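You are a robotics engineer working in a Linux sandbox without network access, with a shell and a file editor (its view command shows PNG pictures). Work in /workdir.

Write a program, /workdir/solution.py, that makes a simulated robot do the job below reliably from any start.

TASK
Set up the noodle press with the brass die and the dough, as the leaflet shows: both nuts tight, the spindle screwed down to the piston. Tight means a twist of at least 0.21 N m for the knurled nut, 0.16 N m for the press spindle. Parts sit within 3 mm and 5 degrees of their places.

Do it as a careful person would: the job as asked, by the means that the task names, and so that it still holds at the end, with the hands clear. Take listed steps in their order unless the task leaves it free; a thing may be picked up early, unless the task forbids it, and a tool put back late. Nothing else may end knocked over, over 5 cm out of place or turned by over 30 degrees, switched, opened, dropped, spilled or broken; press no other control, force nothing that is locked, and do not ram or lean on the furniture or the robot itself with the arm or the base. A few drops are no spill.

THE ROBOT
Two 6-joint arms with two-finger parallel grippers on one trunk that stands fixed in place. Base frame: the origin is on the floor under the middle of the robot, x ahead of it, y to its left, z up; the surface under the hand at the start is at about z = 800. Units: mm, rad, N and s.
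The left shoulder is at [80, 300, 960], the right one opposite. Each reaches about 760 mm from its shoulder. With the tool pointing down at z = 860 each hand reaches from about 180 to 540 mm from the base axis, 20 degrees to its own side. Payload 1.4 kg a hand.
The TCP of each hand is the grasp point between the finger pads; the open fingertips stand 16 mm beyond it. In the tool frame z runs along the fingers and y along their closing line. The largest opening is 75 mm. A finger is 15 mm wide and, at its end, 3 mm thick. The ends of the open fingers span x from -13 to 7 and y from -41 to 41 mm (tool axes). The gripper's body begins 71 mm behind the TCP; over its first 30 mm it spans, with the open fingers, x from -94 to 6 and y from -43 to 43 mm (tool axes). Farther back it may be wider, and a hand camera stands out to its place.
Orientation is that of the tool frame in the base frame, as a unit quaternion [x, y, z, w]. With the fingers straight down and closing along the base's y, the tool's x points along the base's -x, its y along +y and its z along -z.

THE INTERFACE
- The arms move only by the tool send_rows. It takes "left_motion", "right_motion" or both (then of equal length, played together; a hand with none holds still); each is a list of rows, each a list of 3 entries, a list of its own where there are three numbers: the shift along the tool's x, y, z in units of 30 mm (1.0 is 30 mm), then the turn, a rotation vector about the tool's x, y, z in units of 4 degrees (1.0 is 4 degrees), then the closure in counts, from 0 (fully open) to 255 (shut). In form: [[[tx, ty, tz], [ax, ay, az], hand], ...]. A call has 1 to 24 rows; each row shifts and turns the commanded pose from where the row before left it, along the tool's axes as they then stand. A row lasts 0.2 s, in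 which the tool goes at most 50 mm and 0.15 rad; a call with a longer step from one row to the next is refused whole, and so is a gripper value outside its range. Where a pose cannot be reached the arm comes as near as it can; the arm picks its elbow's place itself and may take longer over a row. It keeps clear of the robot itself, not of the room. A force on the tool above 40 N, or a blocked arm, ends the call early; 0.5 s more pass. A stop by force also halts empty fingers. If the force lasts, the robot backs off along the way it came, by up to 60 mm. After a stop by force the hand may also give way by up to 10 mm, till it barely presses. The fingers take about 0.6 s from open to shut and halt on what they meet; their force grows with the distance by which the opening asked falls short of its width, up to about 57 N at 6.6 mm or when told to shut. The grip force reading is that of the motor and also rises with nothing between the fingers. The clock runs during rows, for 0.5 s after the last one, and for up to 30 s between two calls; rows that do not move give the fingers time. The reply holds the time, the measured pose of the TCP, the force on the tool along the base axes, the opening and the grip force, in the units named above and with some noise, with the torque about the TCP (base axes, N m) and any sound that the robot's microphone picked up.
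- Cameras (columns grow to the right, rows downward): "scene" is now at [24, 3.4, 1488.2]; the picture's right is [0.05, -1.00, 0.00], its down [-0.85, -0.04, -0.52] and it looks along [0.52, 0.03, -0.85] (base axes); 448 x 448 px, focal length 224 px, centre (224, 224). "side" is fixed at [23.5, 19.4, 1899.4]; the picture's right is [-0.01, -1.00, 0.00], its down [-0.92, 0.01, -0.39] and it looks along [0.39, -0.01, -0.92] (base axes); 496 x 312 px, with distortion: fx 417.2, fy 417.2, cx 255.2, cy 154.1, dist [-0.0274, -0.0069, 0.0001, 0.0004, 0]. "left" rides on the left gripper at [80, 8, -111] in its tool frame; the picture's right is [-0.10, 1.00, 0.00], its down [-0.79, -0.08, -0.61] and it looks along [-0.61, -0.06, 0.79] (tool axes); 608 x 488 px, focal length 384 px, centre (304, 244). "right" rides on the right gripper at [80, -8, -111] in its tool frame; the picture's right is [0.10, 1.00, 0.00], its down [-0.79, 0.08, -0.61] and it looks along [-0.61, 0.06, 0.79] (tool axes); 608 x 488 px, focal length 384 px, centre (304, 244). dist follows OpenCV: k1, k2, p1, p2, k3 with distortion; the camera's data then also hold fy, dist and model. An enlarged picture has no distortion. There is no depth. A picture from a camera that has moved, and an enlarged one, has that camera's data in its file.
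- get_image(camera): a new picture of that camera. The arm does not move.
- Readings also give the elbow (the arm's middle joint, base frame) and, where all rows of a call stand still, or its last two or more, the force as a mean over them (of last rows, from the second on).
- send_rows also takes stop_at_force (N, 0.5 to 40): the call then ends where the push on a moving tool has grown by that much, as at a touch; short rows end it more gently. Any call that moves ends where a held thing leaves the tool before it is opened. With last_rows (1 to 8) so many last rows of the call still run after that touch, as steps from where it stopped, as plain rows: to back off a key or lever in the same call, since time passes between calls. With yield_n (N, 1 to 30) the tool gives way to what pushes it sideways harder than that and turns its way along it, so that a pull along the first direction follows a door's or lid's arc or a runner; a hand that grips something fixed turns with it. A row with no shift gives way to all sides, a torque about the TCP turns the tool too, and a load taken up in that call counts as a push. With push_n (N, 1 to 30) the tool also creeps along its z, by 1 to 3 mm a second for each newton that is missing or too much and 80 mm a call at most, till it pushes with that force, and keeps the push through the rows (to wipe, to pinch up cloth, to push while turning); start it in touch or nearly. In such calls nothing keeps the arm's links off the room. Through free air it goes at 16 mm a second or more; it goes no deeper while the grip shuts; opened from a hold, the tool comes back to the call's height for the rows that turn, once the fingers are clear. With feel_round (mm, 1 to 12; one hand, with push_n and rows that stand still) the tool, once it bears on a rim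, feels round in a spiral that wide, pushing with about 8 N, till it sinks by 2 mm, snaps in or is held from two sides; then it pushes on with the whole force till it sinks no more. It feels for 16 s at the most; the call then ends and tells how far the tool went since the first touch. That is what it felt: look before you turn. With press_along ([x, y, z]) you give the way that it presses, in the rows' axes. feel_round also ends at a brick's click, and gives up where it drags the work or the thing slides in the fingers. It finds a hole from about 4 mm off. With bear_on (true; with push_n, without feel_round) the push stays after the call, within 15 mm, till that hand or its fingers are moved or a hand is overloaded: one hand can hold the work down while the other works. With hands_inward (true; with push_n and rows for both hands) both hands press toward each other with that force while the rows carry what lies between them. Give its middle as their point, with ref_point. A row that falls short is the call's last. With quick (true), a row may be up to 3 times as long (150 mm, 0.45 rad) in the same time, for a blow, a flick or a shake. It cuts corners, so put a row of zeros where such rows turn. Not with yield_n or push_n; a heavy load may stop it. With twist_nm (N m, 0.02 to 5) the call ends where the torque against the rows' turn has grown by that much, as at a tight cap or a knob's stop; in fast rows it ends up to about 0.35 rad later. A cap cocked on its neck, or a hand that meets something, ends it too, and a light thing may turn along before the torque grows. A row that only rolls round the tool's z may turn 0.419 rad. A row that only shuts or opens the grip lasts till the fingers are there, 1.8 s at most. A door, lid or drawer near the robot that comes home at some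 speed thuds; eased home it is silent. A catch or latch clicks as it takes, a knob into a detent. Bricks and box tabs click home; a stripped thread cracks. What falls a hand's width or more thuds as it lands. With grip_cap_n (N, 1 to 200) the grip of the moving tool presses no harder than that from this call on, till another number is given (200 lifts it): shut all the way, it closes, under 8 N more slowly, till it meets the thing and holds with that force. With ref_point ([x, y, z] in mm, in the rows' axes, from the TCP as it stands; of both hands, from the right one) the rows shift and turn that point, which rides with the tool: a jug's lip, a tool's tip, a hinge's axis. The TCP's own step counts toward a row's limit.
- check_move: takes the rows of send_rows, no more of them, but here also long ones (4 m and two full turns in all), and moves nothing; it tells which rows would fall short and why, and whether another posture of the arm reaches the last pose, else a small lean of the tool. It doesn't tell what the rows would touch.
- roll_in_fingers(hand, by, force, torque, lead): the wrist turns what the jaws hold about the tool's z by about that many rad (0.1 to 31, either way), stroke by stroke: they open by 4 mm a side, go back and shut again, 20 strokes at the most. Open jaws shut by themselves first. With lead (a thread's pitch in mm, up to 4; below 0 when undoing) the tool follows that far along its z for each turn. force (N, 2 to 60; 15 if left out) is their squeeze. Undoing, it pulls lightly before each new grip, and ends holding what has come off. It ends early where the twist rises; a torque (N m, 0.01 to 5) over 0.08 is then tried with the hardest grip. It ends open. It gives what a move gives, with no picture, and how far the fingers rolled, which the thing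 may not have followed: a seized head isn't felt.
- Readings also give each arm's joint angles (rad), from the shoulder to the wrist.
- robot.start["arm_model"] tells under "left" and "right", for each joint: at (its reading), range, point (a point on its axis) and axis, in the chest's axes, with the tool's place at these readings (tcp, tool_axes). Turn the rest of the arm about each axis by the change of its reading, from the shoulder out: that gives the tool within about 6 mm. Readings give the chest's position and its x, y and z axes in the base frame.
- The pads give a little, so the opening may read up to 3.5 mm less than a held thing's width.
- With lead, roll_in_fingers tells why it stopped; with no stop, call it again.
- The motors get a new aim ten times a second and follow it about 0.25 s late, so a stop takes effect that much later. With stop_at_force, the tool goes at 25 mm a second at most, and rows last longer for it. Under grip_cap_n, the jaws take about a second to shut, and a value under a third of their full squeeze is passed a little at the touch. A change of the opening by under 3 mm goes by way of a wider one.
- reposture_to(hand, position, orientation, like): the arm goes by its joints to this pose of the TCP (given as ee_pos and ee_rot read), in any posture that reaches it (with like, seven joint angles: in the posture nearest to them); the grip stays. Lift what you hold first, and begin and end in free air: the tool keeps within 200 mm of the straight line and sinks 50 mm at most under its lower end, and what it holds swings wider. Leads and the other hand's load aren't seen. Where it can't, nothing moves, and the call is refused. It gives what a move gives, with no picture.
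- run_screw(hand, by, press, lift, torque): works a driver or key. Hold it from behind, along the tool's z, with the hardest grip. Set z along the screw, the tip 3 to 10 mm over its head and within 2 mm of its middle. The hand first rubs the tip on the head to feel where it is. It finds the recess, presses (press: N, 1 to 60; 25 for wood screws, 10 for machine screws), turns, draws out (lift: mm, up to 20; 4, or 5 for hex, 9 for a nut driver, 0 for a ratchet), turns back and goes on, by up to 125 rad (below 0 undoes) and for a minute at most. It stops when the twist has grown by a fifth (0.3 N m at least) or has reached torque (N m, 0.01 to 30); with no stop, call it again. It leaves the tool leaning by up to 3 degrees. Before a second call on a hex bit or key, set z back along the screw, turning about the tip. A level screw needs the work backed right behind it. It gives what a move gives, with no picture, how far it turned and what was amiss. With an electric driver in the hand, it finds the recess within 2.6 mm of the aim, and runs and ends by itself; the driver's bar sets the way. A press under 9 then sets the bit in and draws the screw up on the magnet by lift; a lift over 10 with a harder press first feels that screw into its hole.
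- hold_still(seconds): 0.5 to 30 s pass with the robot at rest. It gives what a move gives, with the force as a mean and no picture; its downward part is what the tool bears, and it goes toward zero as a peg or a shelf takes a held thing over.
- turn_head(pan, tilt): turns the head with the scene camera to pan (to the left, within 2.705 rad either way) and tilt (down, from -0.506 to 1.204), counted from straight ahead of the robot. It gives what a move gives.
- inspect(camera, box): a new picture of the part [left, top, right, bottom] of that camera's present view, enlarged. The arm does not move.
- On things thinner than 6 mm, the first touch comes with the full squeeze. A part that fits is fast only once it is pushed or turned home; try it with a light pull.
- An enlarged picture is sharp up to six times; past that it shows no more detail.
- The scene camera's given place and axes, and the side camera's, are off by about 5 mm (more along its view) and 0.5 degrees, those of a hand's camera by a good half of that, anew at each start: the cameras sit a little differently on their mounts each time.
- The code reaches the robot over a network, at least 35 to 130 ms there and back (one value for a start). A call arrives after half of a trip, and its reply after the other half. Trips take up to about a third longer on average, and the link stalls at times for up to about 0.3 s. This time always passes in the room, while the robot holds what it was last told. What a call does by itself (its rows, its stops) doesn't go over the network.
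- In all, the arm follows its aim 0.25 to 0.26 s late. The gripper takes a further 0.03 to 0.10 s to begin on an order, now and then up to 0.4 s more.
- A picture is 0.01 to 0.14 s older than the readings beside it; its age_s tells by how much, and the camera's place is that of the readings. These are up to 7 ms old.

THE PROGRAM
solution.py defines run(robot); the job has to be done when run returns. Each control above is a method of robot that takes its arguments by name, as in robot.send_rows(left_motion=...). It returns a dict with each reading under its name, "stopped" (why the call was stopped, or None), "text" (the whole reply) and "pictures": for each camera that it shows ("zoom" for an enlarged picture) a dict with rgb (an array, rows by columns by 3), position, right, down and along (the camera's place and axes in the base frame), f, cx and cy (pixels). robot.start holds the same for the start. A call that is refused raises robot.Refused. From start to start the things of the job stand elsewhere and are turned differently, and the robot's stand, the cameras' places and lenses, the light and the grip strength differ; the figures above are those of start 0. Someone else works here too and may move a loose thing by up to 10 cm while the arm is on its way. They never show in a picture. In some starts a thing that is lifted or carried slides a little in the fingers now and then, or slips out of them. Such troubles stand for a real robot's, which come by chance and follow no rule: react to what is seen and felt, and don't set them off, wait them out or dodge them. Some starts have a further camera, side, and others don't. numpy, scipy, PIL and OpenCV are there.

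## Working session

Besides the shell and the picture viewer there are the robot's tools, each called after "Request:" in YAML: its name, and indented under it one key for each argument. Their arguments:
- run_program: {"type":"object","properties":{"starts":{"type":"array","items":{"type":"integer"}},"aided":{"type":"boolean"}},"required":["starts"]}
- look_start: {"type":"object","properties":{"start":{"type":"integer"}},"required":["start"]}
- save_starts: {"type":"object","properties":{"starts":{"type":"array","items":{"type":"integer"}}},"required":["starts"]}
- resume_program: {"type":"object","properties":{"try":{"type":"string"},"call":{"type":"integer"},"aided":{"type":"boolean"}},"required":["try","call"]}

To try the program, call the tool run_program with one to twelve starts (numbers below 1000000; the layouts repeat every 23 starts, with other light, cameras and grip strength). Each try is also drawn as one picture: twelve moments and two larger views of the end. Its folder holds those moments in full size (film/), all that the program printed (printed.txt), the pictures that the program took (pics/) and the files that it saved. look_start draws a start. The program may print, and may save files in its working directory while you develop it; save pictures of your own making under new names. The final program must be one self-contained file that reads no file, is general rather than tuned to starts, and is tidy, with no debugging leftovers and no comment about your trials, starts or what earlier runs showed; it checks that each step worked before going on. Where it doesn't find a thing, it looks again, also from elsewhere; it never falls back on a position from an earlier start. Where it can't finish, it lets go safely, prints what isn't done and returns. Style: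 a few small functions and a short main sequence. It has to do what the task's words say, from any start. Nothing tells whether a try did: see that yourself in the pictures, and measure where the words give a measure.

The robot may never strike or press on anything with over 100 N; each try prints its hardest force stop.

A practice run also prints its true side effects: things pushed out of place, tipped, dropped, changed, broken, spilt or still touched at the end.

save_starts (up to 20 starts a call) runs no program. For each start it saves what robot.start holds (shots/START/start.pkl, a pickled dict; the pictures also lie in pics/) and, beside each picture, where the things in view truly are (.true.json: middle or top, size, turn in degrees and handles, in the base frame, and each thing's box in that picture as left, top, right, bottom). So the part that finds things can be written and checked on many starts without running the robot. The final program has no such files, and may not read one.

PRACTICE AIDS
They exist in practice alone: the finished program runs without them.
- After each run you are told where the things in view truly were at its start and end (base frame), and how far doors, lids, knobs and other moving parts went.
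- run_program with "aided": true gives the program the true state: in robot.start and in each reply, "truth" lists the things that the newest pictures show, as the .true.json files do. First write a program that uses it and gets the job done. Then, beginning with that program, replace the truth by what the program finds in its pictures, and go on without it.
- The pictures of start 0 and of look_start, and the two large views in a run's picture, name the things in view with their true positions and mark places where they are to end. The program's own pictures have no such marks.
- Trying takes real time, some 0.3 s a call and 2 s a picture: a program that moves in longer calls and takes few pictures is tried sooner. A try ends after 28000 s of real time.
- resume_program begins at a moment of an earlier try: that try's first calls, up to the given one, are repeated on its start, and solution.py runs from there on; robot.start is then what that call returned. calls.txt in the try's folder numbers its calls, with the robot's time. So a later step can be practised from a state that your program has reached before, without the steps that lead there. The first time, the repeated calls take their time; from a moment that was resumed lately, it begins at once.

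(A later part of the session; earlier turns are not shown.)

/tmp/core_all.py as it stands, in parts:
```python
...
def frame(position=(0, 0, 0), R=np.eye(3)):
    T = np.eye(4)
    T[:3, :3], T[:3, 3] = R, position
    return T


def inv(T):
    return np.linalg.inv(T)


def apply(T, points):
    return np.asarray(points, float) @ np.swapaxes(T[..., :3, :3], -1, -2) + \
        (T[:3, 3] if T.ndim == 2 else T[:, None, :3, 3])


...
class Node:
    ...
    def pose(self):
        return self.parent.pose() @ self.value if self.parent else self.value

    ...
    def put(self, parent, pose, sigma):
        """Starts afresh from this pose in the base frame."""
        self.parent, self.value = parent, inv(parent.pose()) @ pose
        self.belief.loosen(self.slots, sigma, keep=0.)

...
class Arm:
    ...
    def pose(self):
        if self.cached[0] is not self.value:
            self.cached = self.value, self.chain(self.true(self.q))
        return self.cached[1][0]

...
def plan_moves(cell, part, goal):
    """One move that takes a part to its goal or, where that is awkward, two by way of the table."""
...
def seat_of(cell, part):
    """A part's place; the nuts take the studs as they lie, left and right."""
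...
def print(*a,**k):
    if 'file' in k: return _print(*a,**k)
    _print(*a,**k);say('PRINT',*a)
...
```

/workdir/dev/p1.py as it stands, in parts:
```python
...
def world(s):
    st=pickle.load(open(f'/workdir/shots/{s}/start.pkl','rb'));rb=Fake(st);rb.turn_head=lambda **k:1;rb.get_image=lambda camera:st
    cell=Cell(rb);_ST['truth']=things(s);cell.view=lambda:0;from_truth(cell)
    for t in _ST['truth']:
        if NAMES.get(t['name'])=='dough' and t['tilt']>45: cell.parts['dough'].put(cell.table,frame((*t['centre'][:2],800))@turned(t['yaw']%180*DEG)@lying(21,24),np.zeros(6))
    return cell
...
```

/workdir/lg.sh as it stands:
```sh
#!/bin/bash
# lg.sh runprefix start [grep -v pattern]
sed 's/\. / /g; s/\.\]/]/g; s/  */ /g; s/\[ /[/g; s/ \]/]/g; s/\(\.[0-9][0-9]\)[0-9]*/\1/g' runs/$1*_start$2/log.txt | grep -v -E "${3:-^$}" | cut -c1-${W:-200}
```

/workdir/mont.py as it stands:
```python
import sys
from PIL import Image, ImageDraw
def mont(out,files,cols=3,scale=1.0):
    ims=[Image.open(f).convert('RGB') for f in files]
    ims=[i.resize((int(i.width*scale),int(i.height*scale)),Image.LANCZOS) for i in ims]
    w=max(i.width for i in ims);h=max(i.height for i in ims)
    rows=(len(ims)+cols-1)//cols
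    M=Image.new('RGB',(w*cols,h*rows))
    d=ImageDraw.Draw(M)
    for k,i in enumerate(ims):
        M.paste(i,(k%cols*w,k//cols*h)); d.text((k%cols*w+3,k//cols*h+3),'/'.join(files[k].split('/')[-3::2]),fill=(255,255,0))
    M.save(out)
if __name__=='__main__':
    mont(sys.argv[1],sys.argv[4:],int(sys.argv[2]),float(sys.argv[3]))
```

```bash
cd /workdir; for s in 23 25 27 28 30 32 33 34 36; do echo == $s; W=330 ./lg.sh 022 $s | grep -E 'SURVEY|FIX|Trace' | grep -v -E 'SURVEY [0-9]+s unknown \[\]' | head -5; done
```

```text
== 23
 16 #18 SURVEY 58s stand 68 [428 21] leaflet 65 [698 148] block 62 [461 -186] spindle 59 [461 -186] spindle 47 [651 550] yoke 65 [488 -336] die 40 [293 345] board 42 [401 312] piston 67 [266 84] nut 79 [566 -213] second nut 71 [260 -21] barrel 77 [482 201] spare die 65 [290 207] dough 75 [542 402] unknown []
 96 #41 SURVEY 7s die 20 [338 417] unknown ['die']
 96 #42 FIX die False 19.0 0 [352.0, 430.0, 810.0]
 331 #140 SURVEY 6s die 45 [332 -120] unknown []
 586 #256 SURVEY 5s die 45 [329 -123] unknown []
== 25
 16 #18 SURVEY 66s stand 62 [443 -30] leaflet 57 [698 108] block 40 [464 -210] spindle 50 [464 -210] spindle 43 [700 461] yoke 65 [257 -18] die 26 [302 273] board 26 [746 -540] piston 55 [503 189] nut 69 [281 -159] second nut 66 [428 -306] barrel 56 [296 123] barrel 50 [553 38] spare die 60 [293 201] dough 61 [506 273] unknown [
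 16 #19 FIX die False 22.0 0 [316.0, 290.0, 810.0]
 16 #19 FIX board False 914.0 0 [410.0, 310.0, 804.0]
 95 #45 SURVEY 8s die 27 [308 300] unknown ['die']
 95 #46 FIX die False 13.0 0 [316.0, 290.0, 810.0]
== 27
 16 #18 SURVEY 72s stand 66 [437 -33] leaflet 54 [754 124] block 53 [623 -162] spindle 65 [623 -162] yoke 58 [338 -309] die 15 [341 327] board 38 [440 192] piston 59 [518 351] nut 76 [284 81] second nut 54 [380 -189] barrel 56 [581 99] barrel 50 [358 -101] spare die 60 [347 201] dough 73 [458 219] unknown ['die']
 16 #19 FIX die False 20.0 0 [353.0, 343.0, 810.0]
== 28
 16 #18 SURVEY 55s stand 59 [509 3] leaflet 63 [730 196] block 48 [539 -159] spindle 50 [542 -159] spindle 40 [600 613] yoke 54 [341 -255] die 21 [731 -516] board 52 [458 357] piston 56 [275 159] nut 51 [326 -99] second nut 47 [392 -108] barrel 62 [494 243] spare die 58 [347 252] dough 69 [536 339] unknown ['die']
 16 #19 FIX die False 1034.0 0 [317.0, 431.0, 810.0]
 273 #120 SURVEY 21s barrel 55 [437 162] barrel 40 [524 555] unknown []
 2132 #1106 SURVEY 12s spindle 38 [533 498] spindle 38 [630 592] unknown []
 2132 #1107 FIX spindle True 663.0 -79 [422.0, -78.0, 812.0]
== 30
 17 #18 SURVEY 49s stand 72 [524 -108] leaflet 51 [810 44] block 50 [644 -354] spindle 55 [647 -357] spindle 46 [664 337] yoke 64 [500 -330] die 60 [437 303] board 41 [506 171] piston 66 [500 69] nut 66 [377 -405] second nut 66 [356 -96] barrel 67 [422 219] spare die 27 [380 63] dough 79 [635 90] unknown ['spare die']
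 17 #19 FIX spare die False 22.0 0 [400.0, 55.0, 810.0]
 304 #130 SURVEY 5s die 15 [659 -540] unknown ['die']
 304 #131 FIX die False 721.0 0 [200.0, 16.0, 56.0]
 304 #140 SURVEY 5s die 15 [659 -540] unknown ['die']
== 32
 16 #18 SURVEY 70s stand 63 [440 -132] leaflet 53 [778 28] block 50 [497 -303] spindle 57 [497 -303] spindle 46 [673 407] yoke 59 [350 -402] die 57 [593 201] board 33 [455 222] piston 60 [392 -6] nut 71 [284 -270] second nut 64 [608 -294] barrel 68 [470 81] spare die 63 [344 117] dough 74 [269 117] unknown []
== 33
 16 #18 SURVEY 47s stand 72 [569 -3] leaflet 60 [818 132] block 48 [620 -189] spindle 65 [620 -189] yoke 63 [434 -252] die 32 [356 360] board 43 [596 -183] piston 63 [410 132] nut 82 [413 66] second nut 82 [344 -9] barrel 67 [482 144] spare die 55 [401 201] dough 77 [581 213] unknown ['die']
 16 #19 FIX die False 7.0 0 [350.0, 364.0, 810.0]
 16 #19 FIX board True 501.0 0 [510.0, 310.0, 804.0]
 1539 #783 SURVEY 13s spindle 49 [362 6] spindle 51 [384 82] unknown []
== 34
 16 #20 SURVEY 55s stand 71 [464 -72] leaflet 51 [690 4] block 53 [554 -273] spindle 55 [554 -273] spindle 31 [598 415] yoke 70 [305 -339] die 49 [224 21] board 50 [530 -264] piston 59 [326 -48] nut 74 [368 93] second nut 45 [302 -165] barrel 66 [506 159] spare die 57 [299 108] dough 71 [284 303] unknown []
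 16 #21 FIX board True 493.0 0 [410.0, 210.0, 804.0]
 135 #72 SURVEY 9s board 43 [527 -264] unknown []
 135 #73 FIX board True 493.0 0 [410.0, 210.0, 804.0]
== 36
 16 #18 SURVEY 64s stand 60 [404 -51] leaflet 66 [722 28] block 48 [569 -300] spindle 52 [572 -303] spindle 42 [687 416] yoke 40 [380 -273] die 57 [557 237] board 47 [548 -300] piston 62 [515 -102] nut 61 [290 -246] second nut 58 [455 -294] barrel 51 [467 -219] barrel 44 [347 123] spare die 42 [338 105] dough 65 [293 207] unknow
 16 #19 FIX board True 515.0 0 [460.0, 210.0, 804.0]
 349 #182 SURVEY 19s barrel 39 [251 -144] barrel 35 [403 125] unknown []
 1715 #878 SURVEY 16s spindle 38 [581 -30] spindle 50 [687 395] unknown []
 1715 #879 FIX spindle True 489.0 -54 [610.0, -73.0, 817.0]
```

```bash
cd /workdir; W=130 ./lg.sh 022 30 'CHECK|SURVEY' | head -60; W=130 ./lg.sh 022 34 'CHECK|SURVEY' | grep -B14 -m1 'no way'; grep -n -B3 -A2 -m1 -i 'reposture.*\(refus\|no way\)' runs/022_start34/calls.txt | cut -c1-300
```

```text
 17 #19 FIX spare die False 22.0 0 [400.0, 55.0, 810.0]
 17 #19 PLAN die 1.00 left 10 0.71 right 28 [300 -20 800]
 66 #21 fit 0 r f383 stand q 0.68 own 0.68 z 2.5 [-2.3 6.8 10.8]
 72 #23 fit 1 l f383 stand q 0.68 own 0.68 z 3.1 [-13.5 -3.7 4.4]
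 75 #24 grip 75 -> 75.0 0.0 F [-2.3 2.8 -2.3]
 79 #26 fit 2 l f383 die q 0.36 own 0.36 z 1.7 [1.2 -4 -0.5]
 84 #28 fit 3 l f383 die q 0.55 own 0.55 z 3.7 [-3.7 -1.9 0]
 89 #30 line_up 2 4.9 -> 1.5
 89 #31 fit 4 l f383 die q 0.57 own 0.57 z 0.5 [0.1 0.3 0.3]
 91 #32 lower 1 [1.1 -1.1 -0.2]
 92 #33 grip 63.5 -> 63.9 0.0 F [-1.2 -0.3 0.3]
 93 #34 grip 58.5 -> 59.0 4.4 F [-1.6 -0.9 1.7]
 94 #35 grip 0 -> 58.0 32.0 F [-2 -0.6 1.8]
 96 #37 fit 5 l f383 die q 0.61 own 0.61 z 0.6 [0.6 -0.2 -0.4]
 106 #40 fit 6 l f383 die q 0.48 own 0.48 z 0.3 [0 0 -0.1]
 111 #43 grip 75 -> 75.1 0.1 F [-1.4 1.4 2.7]
 113 #44 PLAN die 0.71 right 28 
 119 #46 fit 7 l f383 stand q 0.61 own 0.61 z 3.9 [-13.8 -4.4 2.8]
 123 #48 fit 8 r f383 stand q 0.57 own 0.57 z 6.4 [-8.1 -3.3 -13.9]
 125 #49 grip 75 -> 75.0 0.0 F [-2.6 -0.1 -2.2]
 128 #51 fit 9 r f383 die q 0.49 own 0.49 z 1.8W [-11.3 -0.4 -3.7]
 132 #53 fit 10 r f383 die q 0.46 own 0.46 z 0.9 [0.7 0.9 -0.2]
 136 #55 lower 2 [1.6 0.4 2]
 137 #56 grip 63.5 -> 63.8 0.1 F [-0.5 0 0.8]
 138 #57 grip 58.5 -> 59.4 7.0 F [-0.5 -1.3 2.1]
 139 #58 grip 0 -> 59.0 34.0 F [-1.1 -1.2 3.1]
 141 #60 fit 11 r f383 die q 0.47 own 0.47 z 1.2 [1.2 1.1 0.4]
 147 #62 fit 12 r f383 die+ q 0.51 own 0.48 z 3.4 [-0.2 0 0.5] [4.2 -2.2 -1.3]
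 147 #63 fit 13 l f2309 die+ q 0.45 own 0.40 z 2.5W [-1.2 1.2 7.7] [-0 -0.6 2]
 155 #65 fit 14 r f383 die+ q 0.51 own 0.51 z 1.8W [3.6 2 3.6] [0.8 0.4 0.5]
 155 #66 fit 15 l f2311 die+ q 0.39 own 0.32 z 2.7 [-0.8 2.4 0.6] [0 -0 0.3]
 165 #69 line_up 3 5.6 -> 0.1
 165 #70 fit 16 r f383 die+ q 0.44 own 0.38 z 2.6 [-0 -0 -0] [-0.8 -0.4 -0.4]
 165 #71 fit 17 l f2309 die+ q 0.46 own 0.33 z 1.2W [-0.8 -1 3] [-0.2 -0.1 0.1]
 171 #72 line_up 1 2.0 -> 0.5
 171 #73 fit 18 r f383 die+ q 0.48 own 0.47 z 2.4W [1.1 1.2 4.8] [-0.8 -0.1 -0.3]
 171 #74 fit 19 l f2333 die+ q 0.45 own 0.34 z 1.6W [-1.8 3.4 4.3] [0.1 -0.2 0.1]
 194 #79 fit 20 r f383 die+ q 0.46 own 0.49 z 3.9 [2.8 1.9 0.7] [-0.5 -0.9 -0.6]
 194 #80 fit 21 l f2333 die+ q 0.44 own 0.40 z 1.7W [-0.4 -0.3 5] [0.1 0.2 0.3]
 202 #83 fit 22 r f383 die+ q 0.49 own 0.52 z 3.8 [4.2 2.3 1] [-0.8 0.4 -0.1]
 202 #84 fit 23 l f2333 die+ q 0.50 own 0.50 z 1.5W [-0.8 -1.2 4.7] [0.1 0.2 0.1]
 211 #87 line_up 3 1.6 -> 0.6
 211 #88 fit 24 r f383 die+ q 0.51 own 0.47 z 2.8W [2.8 2.6 4.8] [1.2 0.6 0.2]
 211 #89 fit 25 l f2309 die+ q 0.45 own 0.34 z 1.5W [-1.9 3.4 4] [-0.1 0.1 0]
 234 #94 fit 26 r f383 die+ q 0.48 own 0.46 z 3.5 [2.9 2 0.8] [-0.3 -1.2 -0.4]
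 234 #95 fit 27 l f2309 die+ q 0.48 own 0.33 z 1.3W [-0.4 -0.9 4.4] [-0 -0.2 -0.1]
 242 #98 fit 28 r f383 die+ q 0.48 own 0.52 z 3.9 [3.7 2.4 1.2] [-1.1 0.5 -0.2]
 242 #99 fit 29 l f2333 die+ q 0.49 own 0.40 z 1.4W [-1 -1.4 5.1] [-0.1 -0 0]
 254 #103 line_up 4 4.8 -> 0.6
 254 #104 fit 30 r f383 die+ q 0.50 own 0.48 z 3.2W [3.4 2.5 5.1] [1.4 0.4 -0.3]
 254 #105 fit 31 l f2311 die+ q 0.45 own 0.35 z 1.6W [-2.1 4 4.5] [-0 0 0.1]
 277 #110 fit 32 r f383 die+ q 0.46 own 0.44 z 3.0 [2.9 2 1] [-0.2 -0.6 -0.1]
 277 #111 fit 33 l f2333 die+ q 0.46 own 0.38 z 1.3W [-0.2 -0.5 4.9] [0 -0 0]
 283 #112 PRINT trouble: the die does not go in
 286 #114 ASIDE die
 293 #116 fit 34 r f383 die q 0.41 own 0.41 z 1.1W [4.4 2.1 2.4]
 298 #119 SOUND thud None
 298 #119 grip 75 -> 74.7 0.0 F [-1.8 -2.1 0.9]
 304 #131 FIX die False 721.0 0 [200.0, 16.0, 56.0]
 304 #131 PRINT trouble: no hand can bring the die
 207 #104 fit 29 r f1414 barrel+ q 0.62 own 0.65 z 0.7 [0.1 -0 0] [0 0 0]
 212 #106 fit 30 l f383 barrel+ q 0.60 own 0.77 z 1.3 [-0 0.2 0.2] [-0.2 -0 0.2]
 212 #107 fit 31 r f1418 barrel+ q 0.61 own 0.57 z 1.2 [0.1 0.2 0.1] [0 0 0.1]
 215 #108 grip 64 -> 64.2 0.0 F [-0.9 -0.2 -0.4]
 222 #113 fit 32 s f1388 barrel+ q 0.62 own 0.61 z 1.7 [1.2 -0.8 -0.2] [-0 -0 -0.1]
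 222 #113 fit 33 l f1866 barrel+ q 0.54 own 0.57 z 2.2 [0.1 2.2 1.3] [-0.7 2.3 1.4]
 222 #113 fit 34 r f1296 barrel+ q 0.61 own 0.55 z 1.2 [-0.1 0.1 -0.1] [0.1 0 -0]
 222 #113 PLACE barrel True [-0.6 -0.1 88.3] tilt 0.5
 222 #113 DONE barrel [-0.6 -0.1 88.3] tilt 0.5
 222 #114 TRUTH ('arrel', [464.0, -74.0], -8.0, 0, 889.0)
 228 #127 PLAN dough 0.90 right 52 
 228 #128 fit 35 l f383 stand+ q 0.56 own 0.64 z 1.7 [-1.5 0.7 0.7] [-1.5 0.7 0.7]
 236 #129 grip 72 -> 72.7 0.2 F [1.3 0.2 1.4]
 242 #131 fit 36 r f383 dough q 0.78 own 0.78 z 2.8 [-2.5 5.6 3.4]
 245 #132 PRINT trouble: it found no way there; nothing moved
```

```bash
cd /workdir; r=runs/022_start30; python3 mont.py v/a.png 4 0.72 $r/f011.jpg $r/f014.jpg $r/f015.jpg $r/f018.jpg $r/f019.jpg $r/f020.jpg $r/f021.jpg $r/f034.jpg; sed -n 131,135p runs/022_start34/calls.txt | cut -c1-260; tail -3 runs/022_start34/joints.txt
```

```text
131 242.0 s get_image
132 244.7 s send_rows
133 245.7 s send_rows
134 246.5 s send_rows
135 252.6 s send_rows
258 -1 1.2623 0.8358 1.2761 0.0324 1.7203 0.0429 1.2628 0.8409 1.2827 0.0099 1.7239 0.058 -1.2 -2.8 -0.7 0.03 0.0 0.04
260 -1 1.2624 0.8359 1.2761 0.0325 1.7206 0.043 1.2629 0.8412 1.2826 0.0097 1.7238 0.058 -1.2 -2.9 0.1 0.03 -0.03 0.05
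262 -1 1.2627 0.8361 1.2759 0.0323 1.721 0.043 1.2631 0.8419 1.2814 0.0102 1.7243 0.058 -1.1 -3.7 0.2 0.02 -0.06 0.03
```

View /workdir/v/a.png

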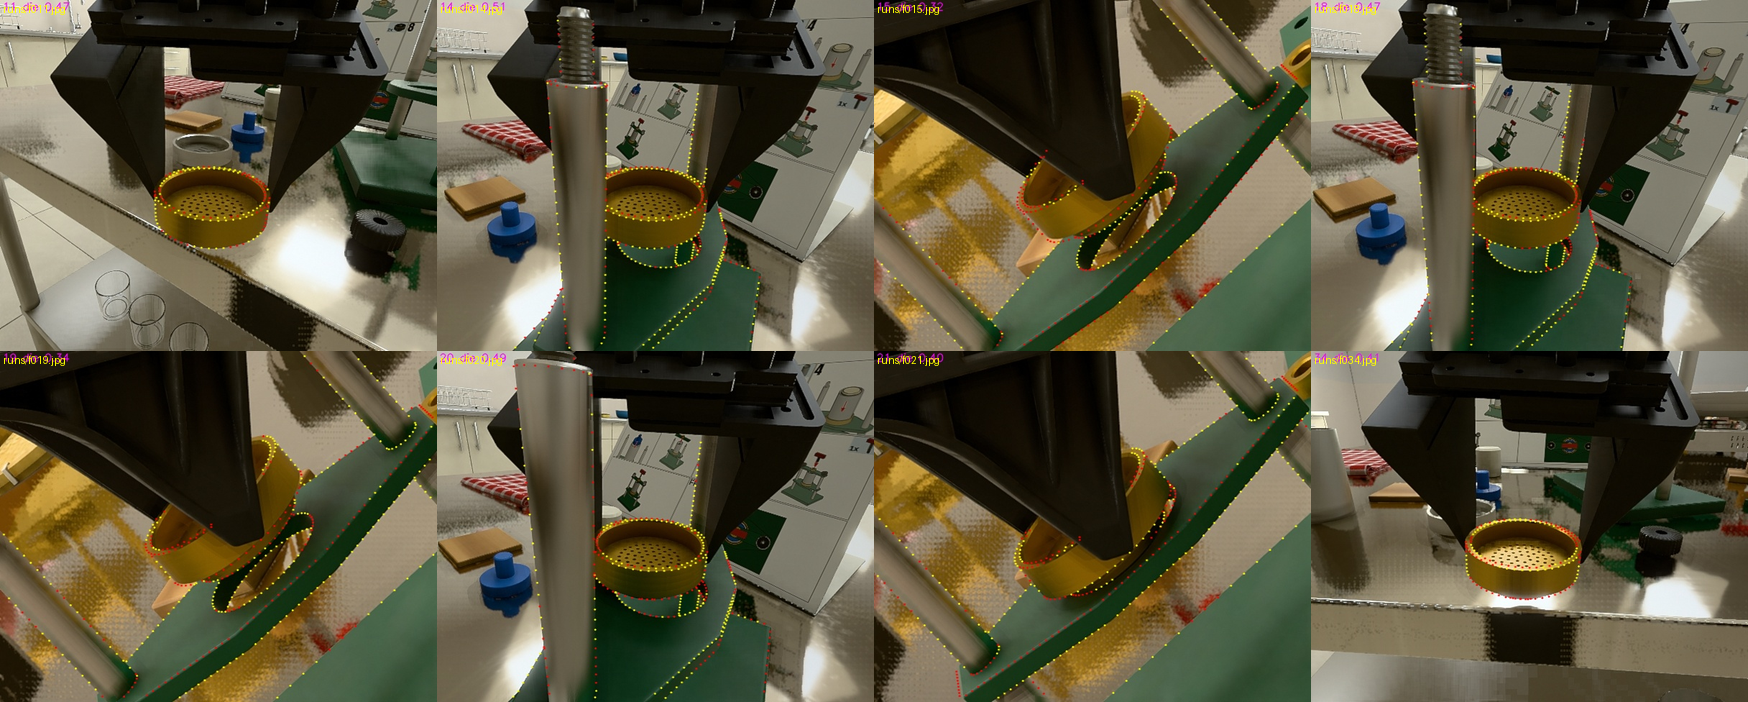

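```bash
cd /workdir; r=runs/022_start30; awk '$1>=72 && $1<=80' $r/joints.txt | cut -d' ' -f1,3-20; ls $r/film | head -20; python3 - <<'E'
import cv2,glob
fs=sorted(glob.glob('/workdir/runs/022_start30/film/*'))
print(cv2.imread(fs[6]).shape)
E
```

```text
72 0.3391 0.6378 1.2462 0.7893 1.4304 -0.2446 0.3369 0.6426 1.2478 0.7984 1.4079 -0.2442 -1.5 -0.2 -1.5 0.01 -0.01 0.04
75 0.3379 0.7037 1.2448 0.7905 1.408 -0.2449 0.3371 0.6687 1.2461 0.8006 1.4069 -0.2442 -2.6 -0.9 3.9 0.07 0.06 0.01
76 0.3379 0.7037 1.2448 0.7944 1.4067 -0.2449 0.3365 0.6695 1.2455 0.7989 1.4053 -0.2443 -1.9 -1.2 3.6 0.05 0.07 0.05
77 0.3379 0.7037 1.2449 0.7926 1.4051 -0.2449 0.3364 0.6725 1.2438 0.7884 1.3982 -0.2444 -2.0 -1.3 3.3 0.03 0.1 -0.01
78 0.3379 0.7037 1.2449 0.7822 1.398 -0.2449 0.3373 0.6758 1.2442 0.763 1.3837 -0.243 -1.9 -0.1 2.9 -0.03 0.08 -0.01
00_0s.png
01_18s.png
02_66s.png
03_92s.png
04_125s.png
05_157s.png
06_188s.png
07_236s.png
08_298s.png
09_320s.png
10_337s.png
11_352s.png
(400, 640, 3)
```

```bash
cd /workdir; r=runs/022_start30; python3 - <<'E'
import cv2,numpy as np
r='/workdir/runs/022_start30/'
a=cv2.resize(cv2.imread(r+'film/06_188s.png')[80:330,150:470],None,fx=2.4,fy=2.4,interpolation=cv2.INTER_CUBIC)
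b=cv2.resize(cv2.imread(r+'f020.jpg'),(748,600))
cv2.imwrite('/workdir/v/a.png',np.hstack([a,b]))
E
cd dev; cat > p4.py <<'E'
from p1 import *
cell=world(7);p=cell.parts['die'];seat=seat_of(cell,p);p.put(cell.table,frame((300,-20,800)),np.zeros(6))
m=plan_moves(cell,p,seat.pose(seat.release))[0];tool=m.goal@m.hold
S=cell.parts['stand'].pose()
for x in(-68,68): print(apply(inv(tool)@S,[(x,0,190),(x,0,174)]))
print((inv(S)@tool).round(2))
E
python3 p4.py | grep -v -E 'PRINT'
```

```text
    0 #0 PLAN die 0.71 right 28 
[[  14.37   23.26 -104.77]
 [  21.88   23.26  -90.64]]
 [  21.88   23.26  -90.64]]
[[-98.47 -23.26 -44.77]
 [-90.96 -23.26 -30.65]]
 [-90.96 -23.26 -30.65]]
[[ -0.83  -0.34   0.44  -1.9 ]
 [ -0.3    0.94   0.16  -0.69]
 [ -0.47   0.    -0.88 104.24]
 [  0.     0.     0.     1.  ]]
 [ -0.3    0.94   0.16  -0.69]
 [ -0.47   0.    -0.88 104.24]
 [  0.     0.     0.     1.  ]]
```

View /workdir/v/a.png

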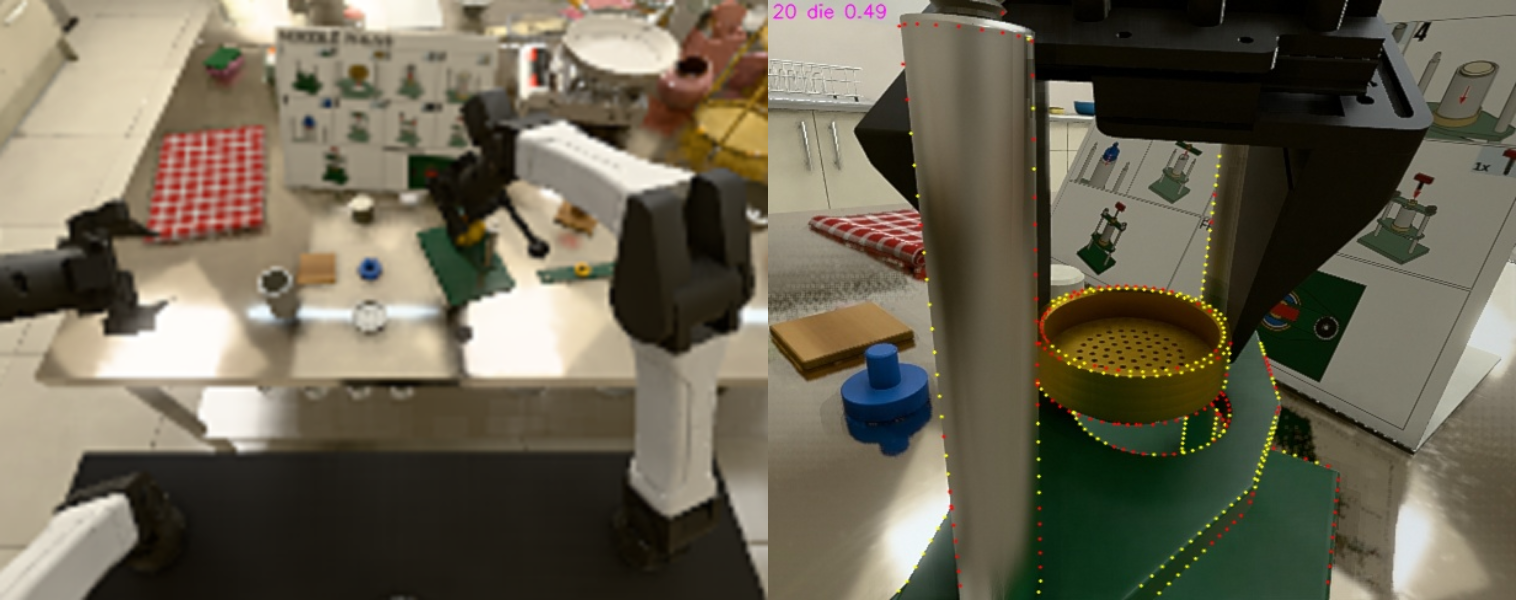

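```bash
cd /workdir; r=runs/022_start30; ls $r/pics | grep -v json | sed -n 30,45p | tr '\n' ' '; python3 - <<'E'
import cv2,numpy as np
r='/workdir/runs/022_start30/'
ims=[cv2.resize(cv2.imread(r+f)[60:440,130:510],None,fx=1.5,fy=1.5,interpolation=cv2.INTER_CUBIC) for f in('f019.jpg','f021.jpg','f033.jpg')]
cv2.imwrite('/workdir/v/a.png',np.hstack(ims))
E
```

```text
077_zoom.png 079_right.png 080_zoom.png 085_right.png 086_zoom.png 089_right.png 090_zoom.png 097_right.png 098_zoom.png 102_right.png 103_zoom.png 108_right.png 109_zoom.png 115_right.png 116_zoom.png 120_right.png 
```

View /workdir/v/a.png

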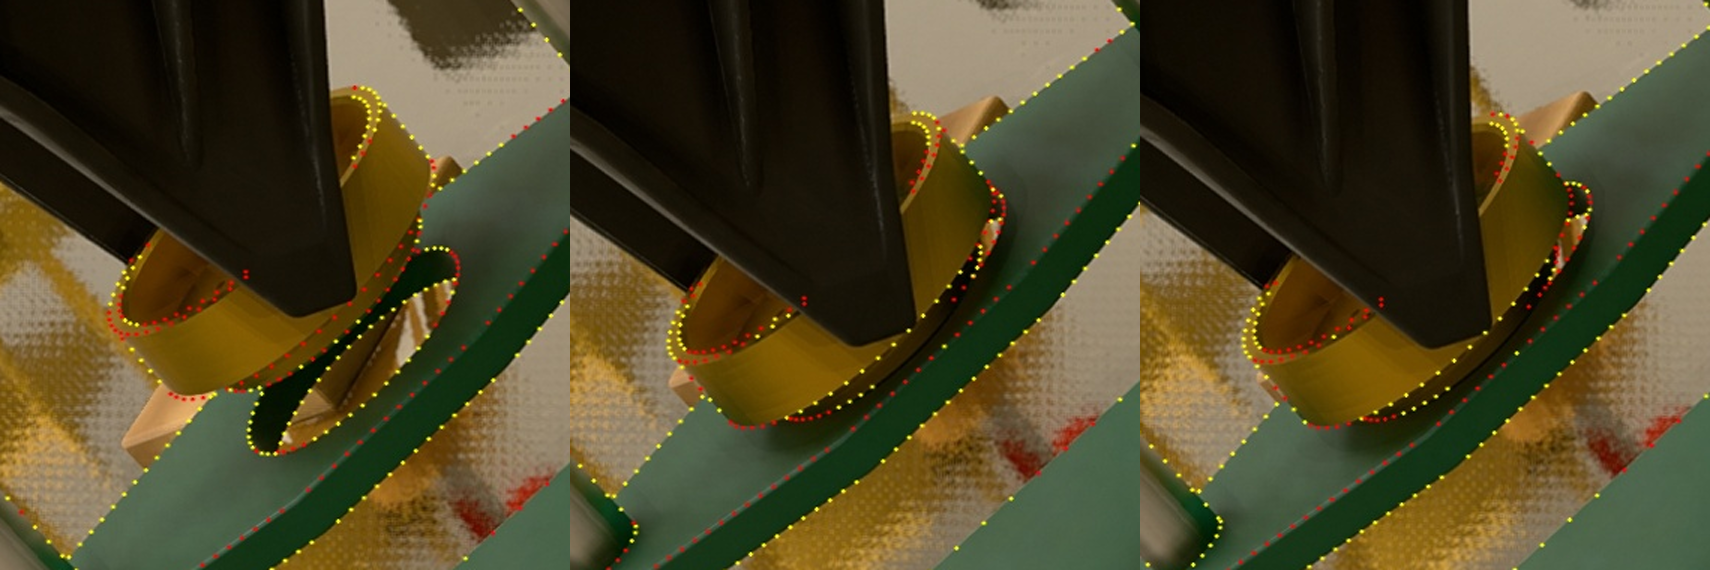

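```bash
cd /workdir; for s in 23 25 27 28 32 33 36; do echo == $s; W=90 ./lg.sh 022 $s | grep -E 'PLAN|STROKES|PRINT|PLACE.*False|STRAIN|SOUND|ASIDE|STOP [^t]' | sed 's/^ *[0-9]* //; s/PLAN //; s/PRINT trouble: the/!/; s/PRINT trouble: no hand can bring/nohand/' | tr '\n' ';' | cut -c1-1300; echo; done
```

```text
== 23
#19 die 0.71 left 28 ;#27 ! die is not where it was;#42 die 0.71 left 28 ;#121 ! die does not go in;#122 ASIDE die;#141 die 0.71 right 28 ;#237 ! die does not go in;#239 ASIDE die;#257 die 0.71 right 28 ;#300 PLACE die False [-0.6 3.6 77.1] tilt 0.2;#300 ! die is not seated;#303 PLACE die False [-0.7 4 76.9] tilt 0.2;#313 die 0.59 right 60 ;#389 barrel 0.98 left 20 ;#442 dough 0.97 left 28 ;#457 STOP stopped in row 12 (left hand): the held thing left the tool; the comma;#457 SOUND thud None;#458 ! left hand was stopped on its way;#459 ! dough slipped out;#470 dough 0.90 left 52 ;#516 piston 0.97 left 28 ;#567 yoke 0.96 right 28 ;#684 nut 0.81 right 41 ;#722 STOP stopped in row 18 (right hand): the torque grew by the amount asked; t;#731 STROKES right [46 90 -20];#847 STOP stopped in row 9 (right hand): the torque grew by the amount asked; th;#863 STRAIN 0.49 after -12 27.6;#877 second nut 0.94 right 41 ;#920 STROKES right [46 110 -10];#1015 STOP stopped in row 11 (right hand): the torque grew by the amount asked; t;#1028 STRAIN 0.52 after -7 28.1;#1042 spindle 0.83 left 60 ;#1085 SOUND thud None;#1088 ! spindle or the stand is not where it was;#1104 spindle 0.22 right 125 0.54 right 60 [320 -296 810];#1130 spindle 0.54 right 60 ;#1144 ! grip on the spindle missed;#1157 spindle 0.

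== 25
#19 die 0.71 left 28 ;#32 ! grip on the die missed;#46 die 0.71 left 28 ;#89 barrel 0.98 right 20 ;#104 STOP stopped in row 1 (right hand): the held thing left the tool; the comma;#141 dough 0.97 left 28 ;#212 piston 0.97 left 28 ;#291 yoke 0.80 right 28 ;#365 nut 0.88 left 46 ;#402 STROKES left [52 30 -90];#500 STOP stopped in row 21 (left hand): the torque grew by the amount asked; th;#517 STRAIN 0.55 after -14 28.6;#531 second nut 0.95 right 35 ;#559 STROKES right [35 90 -30];#652 STOP stopped in row 23 (right hand): the torque grew by the amount asked; t;#668 STRAIN 0.49 after -11 27.5;#682 spindle 0.82 right 52 ;#722 SOUND thud, thud None;#725 STROKES right [46 80 -10];#735 ! grip on the spindle missed;#751 spindle 0.29 right 100 0.40 left 68 [340 24 807];#771 spindle 0.38 left 68 ;#786 STOP stopped in row 7 (left hand): the force on the tool passed its limit a;#788 STOP stopped in row 8 (left hand): the force on the tool passed its limit a;#790 STOP stopped in row 8 (left hand): the force on the tool passed its limit a;#794 ! grip on the spindle missed;#808 nohand the spindle;#818 nohand the spindle;#828 nohand the spindle;#838 nohand the spindle;#838 PRINT not done: spindle;

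== 27
#19 die 0.71 left 28 ;#144 PLACE die False [5.9 -1.5 75.1] tilt 0.4;#144 ! die is not seated;#147 PLACE die False [5.5 -1.4 76.1] tilt 0.3;#157 die 0.56 right 28 ;#238 PLACE die False [3.5 -0.3 76.6] tilt 0.6;#238 ! die is not seated;#252 barrel 0.97 left 28 ;#326 dough 0.97 left 28 ;#384 piston 0.97 left 28 ;#472 yoke 0.76 right 28 ;#515 PLACE yoke False [3.7 -1.5 173.7] tilt 0.1;#515 ! yoke is not seated;#531 nut 0.87 left 35 ;#571 STROKES left [41 30 -90];#667 STOP stopped in row 14 (left hand): the torque grew by the amount asked; th;#684 STRAIN 0.48 after -12 27.4;#698 second nut 0.92 right 46 ;#737 STROKES right [41 90 -30];#833 STOP stopped in row 16 (right hand): the torque grew by the amount asked; t;#844 STRAIN 0.48 after -4 27.6;#858 spindle 0.83 right 60 ;#888 STOP stopped in row 3 (right hand): the torque grew by the amount asked; th;#897 STROKES right [46 80 -10];#1009 STOP stopped in row 13 (right hand): the torque grew by the amount asked; t;#1018 STRAIN 0.44 after -1 15.2;

== 28
#19 die 0.71 left 28 ;#104 barrel 0.95 left 35 ;#108 ! barrel is not where it was;#121 barrel 0.95 left 35 ;#170 PLACE barrel False [0.6 3.6 87.6] tilt 0.1;#170 ! barrel is not seated;#173 PLACE barrel False [0.6 3.7 87.6] tilt 0.1;#183 barrel 0.95 left 35 ;#234 dough 0.95 left 35 ;#286 piston 0.95 left 35 ;#363 yoke 0.84 left 41 ;#431 nut 0.90 left 41 ;#470 STROKES left [46 20 -100];#607 STOP stopped in row 24 (left hand): the torque grew by the amount asked; th;#619 STRAIN 0.51 after -3 28.3;#634 second nut 0.38 left 46 ;#678 STROKES left [68 320 280];#986 STRAIN 0.13 after -39 28.3;#998 STOP stopped in row 9 (left hand): the torque grew by the amount asked; the;#1016 STRAIN 0.52 after -15 27.5;#1030 spindle 0.76 right 68 ;#1074 SOUND thud None;#1075 SOUND thud None;#1077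 STROKES right [60 80 -10];#1091 ! grip on the spindle missed;#1107 nohand the spindle;#1117 nohand the spindle;#1127 nohand the spindle;#1137 nohand the spindle;#1147 nohand the spindle;#1147 PRINT not done: spindle;

== 32
#19 die 0.98 left 20 0.71 right 28 [280 0 799];#43 die 0.71 right 28 ;#102 barrel 0.97 right 28 ;#178 dough 0.98 right 20 ;#221 piston 0.98 right 20 ;#232 STOP stopped in row 1 (right hand): the held thing left the tool; the comma;#264 PLACE piston False [0.2 2.1 136.9] tilt 7.8;#264 ! piston is not seated;#278 yoke 0.96 right 28 ;#329 nut 0.90 right 35 ;#372 STROKES right [35 90 -30];#470 STOP stopped in row 23 (right hand): the torque grew by the amount asked; t;#486 STRAIN 0.54 after -11 27.7;#500 second nut 0.86 right 41 ;#541 STROKES right [41 70 -30];#655 STOP stopped in row 20 (right hand): the torque grew by the amount asked; t;#672 STRAIN 0.54 after -12 28.6;#686 spindle 0.86 right 52 ;#733 STROKES right [41 70 -20];#751 STOP stopped in row 4 (right hand): the torque grew by the amount asked; th;#767 STRAIN 0.12 after -11 55.6;#858 STOP stopped in row 3 (right hand): the torque grew by the amount asked; th;#868 STRAIN 0.97 after 0 55.2;

== 33
#19 die 0.25 left 46 ;#131 barrel 0.94 right 41 ;#181 dough 0.92 left 46 ;#229 piston 0.94 right 41 ;#279 yoke 0.86 right 46 ;#335 nut 0.72 left 46 ;#366 STROKES left [60 30 -80];#474 STOP stopped in row 3 (left hand): the torque grew by the amount asked; the;#500 STRAIN 0.51 after -25 27.6;#514 second nut 0.70 right 46 ;#559 STROKES right [60 80 -30];#669 STOP stopped in row 10 (right hand): the torque grew by the amount asked; t;#685 STRAIN 0.50 after -12 28.5;#700 spindle 0.72 right 68 ;#764 ! right hand cannot reach;#765 ASIDE spindle;#784 spindle 0.43 right 68 ;#824 STROKES right [68 80 -10];#938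 STOP stopped in row 3 (right hand): the torque grew by the amount asked; th;#946 STRAIN 0.99 after -0 55.3;

== 36
#19 die 0.71 left 28 ;#73 barrel 0.98 right 20 ;#165 ! barrel does not go in;#166 ASIDE barrel;#183 barrel 0.98 right 20 ;#227 dough 0.97 left 28 ;#290 piston 0.98 right 20 ;#363 yoke 0.97 right 28 ;#427 nut 0.92 left 41 ;#503 STROKES left [41 20 -100];#601 STOP stopped in row 6 (left hand): the torque grew by the amount asked; the;#613 STRAIN 0.54 after -5 28.3;#627 second nut 0.91 right 35 ;#663 STROKES right [46 90 -30];#768 STOP stopped in row 21 (right hand): the torque grew by the amount asked; t;#786 STRAIN 0.54 after -15 27.8;#800 spindle 0.83 right 60 ;#854 SOUND thud None;#857 STROKES right [46 80 -10];#862 ! spindle or the stand is not where it was;#879 nohand the spindle;#889 nohand the spindle;#899 nohand the spindle;#909 nohand the spindle;#919 nohand the spindle;#919 PRINT not done: spindle;
```

```bash
cd /workdir; for s in 36 25 27; do echo == $s; W=110 ./lg.sh 022 $s 'CHECK|SURVEY' | sed -n '/PLAN spindle/,/STROKES/p' | sed '/STROKES/q' | tail -n +9 | sed 's/spindle+ //; s/^ *//' ; done
```

```text
== 36
1582 #811 grip 59.5 -> 59.6 0.1 F [-0.8 -0.4 1.7]
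1583 #812 grip 54.5 -> 57.2 16.1 F [-1.2 -0.4 1.4]
1584 #813 grip 0 -> 56.6 48.0 F [-1.7 0.8 1.6]
1587 #815 fit 251 r f383 spindle q 0.40 own 0.40 z 1.8 [-2.3 -0 -0.3]
1593 #817 fit 252 r f383 q 0.30 own 0.29 z 0.8 [-0.4 0.1 -0.6] [0.3 0 0.2]
1593 #818 fit 253 l f1620 q 0.33 own 0.21 z 0.9 [0.1 0.3 0.3] [0 -0 -0]
1600 #820 fit 254 r f383 q 0.45 own 0.39 z 2.5W [0.5 2 -8.3] [2.8 0.1 0.9]
1600 #821 fit 255 l f1960 q 0.32 own 0.29 z 0.7 [-0 -0.4 -0.7] [-0 -0 0]
1620 #828 line_up 7 8.7 -> 0.5
1620 #829 fit 256 r f383 q 0.41 own 0.43 z 2.0W [0.7 1.5 -4.8] [0.4 -0.6 -1.5]
1620 #830 fit 257 l f1835 q 0.31 own 0.25 z 1.5 [-0 0.6 1.5] [-0 -0 -0]
1634 #835 line_up 5 5.7 -> 0.8
1634 #836 fit 258 r f383 q 0.48 own 0.51 z 0.9 [0 0 0] [0.4 0 0.3]
1634 #837 fit 259 l f1794 q 0.33 own 0.25 z 0.8 [0.1 0.1 -0.1] [0 -0 -0]
1644 #840 line_up 3 1.5 -> 0.3
1644 #841 fit 260 r f383 q 0.46 own 0.48 z 0.7 [0 0 -0] [0.1 -0.1 -0.3]
1644 #842 fit 261 l f1794 q 0.36 own 0.47 z 1.1W [0.6 0.5 -1.4] [-0 -0 -0]
1653 #845 line_up 3 1.4 -> 0.8
1653 #846 fit 262 r f383 q 0.50 own 0.49 z 1.3W [0.7 -1.1 -0.6] [0.7 -0.4 -0.6]
1653 #847 fit 263 l f1780 q 0.38 own 0.42 z 1.0W [1.9 -0.3 -0.3] [-0.1 0 -0]
1666 #849 swing 18 did -120 M 0.04 
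1668 #851 fit 264 r f383 q 0.45 own 0.42 z 2.0 [1.7 -0 3.7] [1.3 0 -1]
1668 #852 fit 265 l f1944 q 0.34 own 0.16 z 0.9 [0.7 -0.1 0.5] [0 0 -0]
1674 #854 SOUND thud None
1674 #854 grip 75 -> 74.7 0.0 F [0.5 -1.8 -0.8]
1674 #854 level 194.47
1676 #856 fit 266 r f383 q 0.14 own 0.14 z 0.7 [0 0 0] [0 0 0]
1676 #857 fit 267 l f2101 q 0.36 own 0.19 z 2.5 [-0.7 0.4 0.1] [-0 0 0]
1676 #857 STROKES right [46 80 -10]
== 25
1346 #693 grip 59.5 -> 59.8 0.1 F [-1.2 -0.8 0.3]
1347 #694 grip 54.5 -> 55.8 23.5 F [-0.8 -0.7 1.7]
1348 #695 grip 0 -> 55.4 44.9 F [-1.9 -0.8 1.4]
1351 #697 fit 204 r f383 spindle q 0.29 own 0.29 z 2.8 [-0.1 0.7 -0.9]
1357 #699 fit 205 r f383 q 0.48 own 0.39 z 3.2 [-0 0.7 0.3] [2.5 0.9 2]
1357 #700 fit 206 l f1620 q 0.47 own 0.17 z 0.8 [0.1 0.1 -0.2] [-0 0.1 0]
1363 #702 fit 207 r f383 q 0.53 own 0.49 z 1.6 [-0.1 0.1 0.1] [1.3 -0.3 0.2]
1363 #703 fit 208 l f1944 q 0.49 own 0.42 z 0.8W [0 -1.1 0.1] [0.1 -0.1 0]
1371 #705 line_up 2 2.5 -> 0.6
1371 #706 fit 209 r f383 q 0.56 own 0.58 z 1.8W [0.3 1 1.4] [-1.4 0.4 -0.3]
1371 #707 fit 210 l f1928 q 0.45 own 0.19 z 1.3 [-0.3 0 0.9] [-0.1 -0.1 0]
1387 #713 line_up 6 1.0 -> 0.4
1387 #714 fit 211 r f383 q 0.56 own 0.54 z 1.0 [0 0 -0.1] [0.5 0 -0]
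1387 #715 fit 212 l f2011 q 0.59 own 0.42 z 1.0W [0.8 0.5 -1.5] [0.1 -0.1 -0]
1400 #717 swing 16 did -109 M 0.03 
1401 #719 fit 213 r f383 q 0.56 own 0.51 z 2.0W [-0.2 -2.1 1.2] [2.8 2.2 -0.8]
1401 #720 fit 214 l f2080 q 0.56 own 0.31 z 3.3 [-4.8 2.2 -3.9] [0 -0 -0]
1411 #722 SOUND thud, thud None
1411 #722 grip 75 -> 75.0 0.1 F [-0.7 -1 -1.2]
1411 #722 level 192.85
1412 #724 fit 215 r f383 q 0.10 own 0.10 z 1.4 [0 0 0] [0 0 0]
1412 #725 fit 216 l f2083 q 0.62 own 0.47 z 1.6W [5.8 -1.3 -1] [-0.1 0 0.1]
1412 #725 STROKES right [46 80 -10]
== 27
1838 #869 grip 59.5 -> 59.5 0.1 F [-1.2 -0.4 1]
1839 #870 grip 54.5 -> 55.9 15.2 F [-1 -0.3 1.7]
1840 #871 grip 0 -> 55.5 50.0 F [-1.5 0.2 3.1]
1843 #873 fit 287 r f383 spindle q 0.37 own 0.37 z 0.9W [-0.9 0 -2.7]
1851 #875 fit 288 r f383 q 0.27 own 0.27 z 1.2 [-0.1 0.6 -2] [-0 -0 -0]
1851 #876 fit 289 l f1356 q 0.37 own 0.43 z 1.9W [-2.7 2.7 3.4] [0.2 -0.1 -0]
1858 #878 fit 290 r f383 q 0.32 own 0.28 z 4.0 [-0.4 -2.2 1.8] [-4 -0.3 -2.9]
1858 #879 fit 291 l f1620 q 0.34 own 0.45 z 0.9W [0.5 1.1 -0.7] [0 -0 -0]
1874 #884 line_up 5 5.6 -> 0.6
1874 #885 fit 292 r f383 q 0.27 own 0.33 z 2.1W [0.4 -0.4 -1] [1 -1.1 1.6]
1874 #886 fit 293 l f1690 q 0.33 own 0.35 z 2.0 [0.3 -0.9 -2.1] [0 0 0]
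1883 #888 STOP stopped in row 3 (right hand): the torque grew by the amount asked; th
1884 #889 swing 18 did -5 M 0.03 STOP
1885 #891 fit 294 r f383 q 0.24 own 0.25 z 2.8 [-0.2 0.1 -0.7] [-2.8 -0.1 0.1]
1885 #892 fit 295 l f1702 q 0.33 own 0.29 z 2.0 [-0.6 -0 1.6] [-0 0 0]
1894 #894 grip 75 -> 75.2 0.1 F [2.7 0.5 1.4]
1894 #894 level 191.96
1896 #896 fit 296 r f383 q 0.42 own 0.42 z 1.4W [-1.3 -2.6 3.1] [-0 -0.2 0.1]
1896 #897 fit 297 l f1702 q 0.37 own 0.47 z 1.4W [-2.8 1.6 2.7] [0.1 -0 -0]
1896 #897 STROKES right [46 80 -10]
```

```bash
cd /workdir; a=runs/022_start36; b=runs/022_start25; c=runs/022_start27; python3 mont.py v/a.png 4 0.72 $a/f262.jpg $a/f263.jpg $a/f264.jpg $a/f265.jpg $b/f211.jpg $b/f212.jpg $b/f213.jpg $b/f214.jpg $c/f292.jpg $c/f293.jpg $c/f294.jpg $c/f295.jpg;  awk '$1>=845 && $1<=854' $a/joints.txt | cut -d' ' -f1,3-20;  awk '$1>=713 && $1<=722' $b/joints.txt | cut -d' ' -f1,3-20
```

```text
845 0.3212 0.2891 1.2725 1.1424 0.5374 -0.9765 0.32 0.2894 1.2787 1.1311 0.5271 -0.9758 -0.1 0.3 -0.3 0.06 0.02 0.0
848 0.3187 0.3959 1.274 1.1282 0.5188 -0.9778 0.3181 0.3558 1.2723 1.1346 0.522 -0.9757 -0.9 -1.5 2.8 -0.2 0.04 -0.02
849 0.884 0.3431 1.3118 1.1489 2.611 1.1911 0.8805 0.3239 1.3384 1.0768 2.58 1.187 0.5 -0.6 -2.2 0.14 -0.09 0.04
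850 0.8814 0.2798 1.3317 1.0755 2.5737 1.1863 0.8791 0.3082 1.3384 1.0801 2.5742 1.1958 1.5 1.9 -0.1 0.0 0.0 -0.01
854 0.882 0.3111 1.3273 1.0872 2.5687 1.2 0.8795 0.3104 1.3348 1.084 2.5742 1.197 0.5 -1.8 -0.8 -0.01 0.01 -0.03
713 0.4357 0.4824 0.9146 1.2142 0.7943 -0.8523 0.4348 0.4844 0.9267 1.2011 0.7981 -0.8528 -0.6 0.2 -0.7 0.02 -0.06 0.03
716 0.4362 0.5396 0.9165 1.2014 0.7945 -0.8539 0.4331 0.5054 0.9301 1.1975 0.798 -0.8519 -1.6 -0.4 2.0 -0.12 0.05 -0.01
717 0.7917 0.6015 0.7921 1.3221 2.2886 1.086 0.7837 0.5637 0.8327 1.2605 2.2693 1.0698 -1.7 -3.3 -1.6 0.05 -0.03 0.03
718 0.785 0.5219 0.8219 1.2593 2.2651 1.0702 0.7816 0.56 0.8218 1.2788 2.2691 1.0718 1.9 2.5 1.0 -0.01 0.02 -0.02
722 0.7825 0.5552 0.8126 1.2751 2.2634 1.0709 0.7813 0.5563 0.8272 1.2767 2.2692 1.0716 -0.7 -1.0 -1.2 -0.02 0.0 -0.01
```

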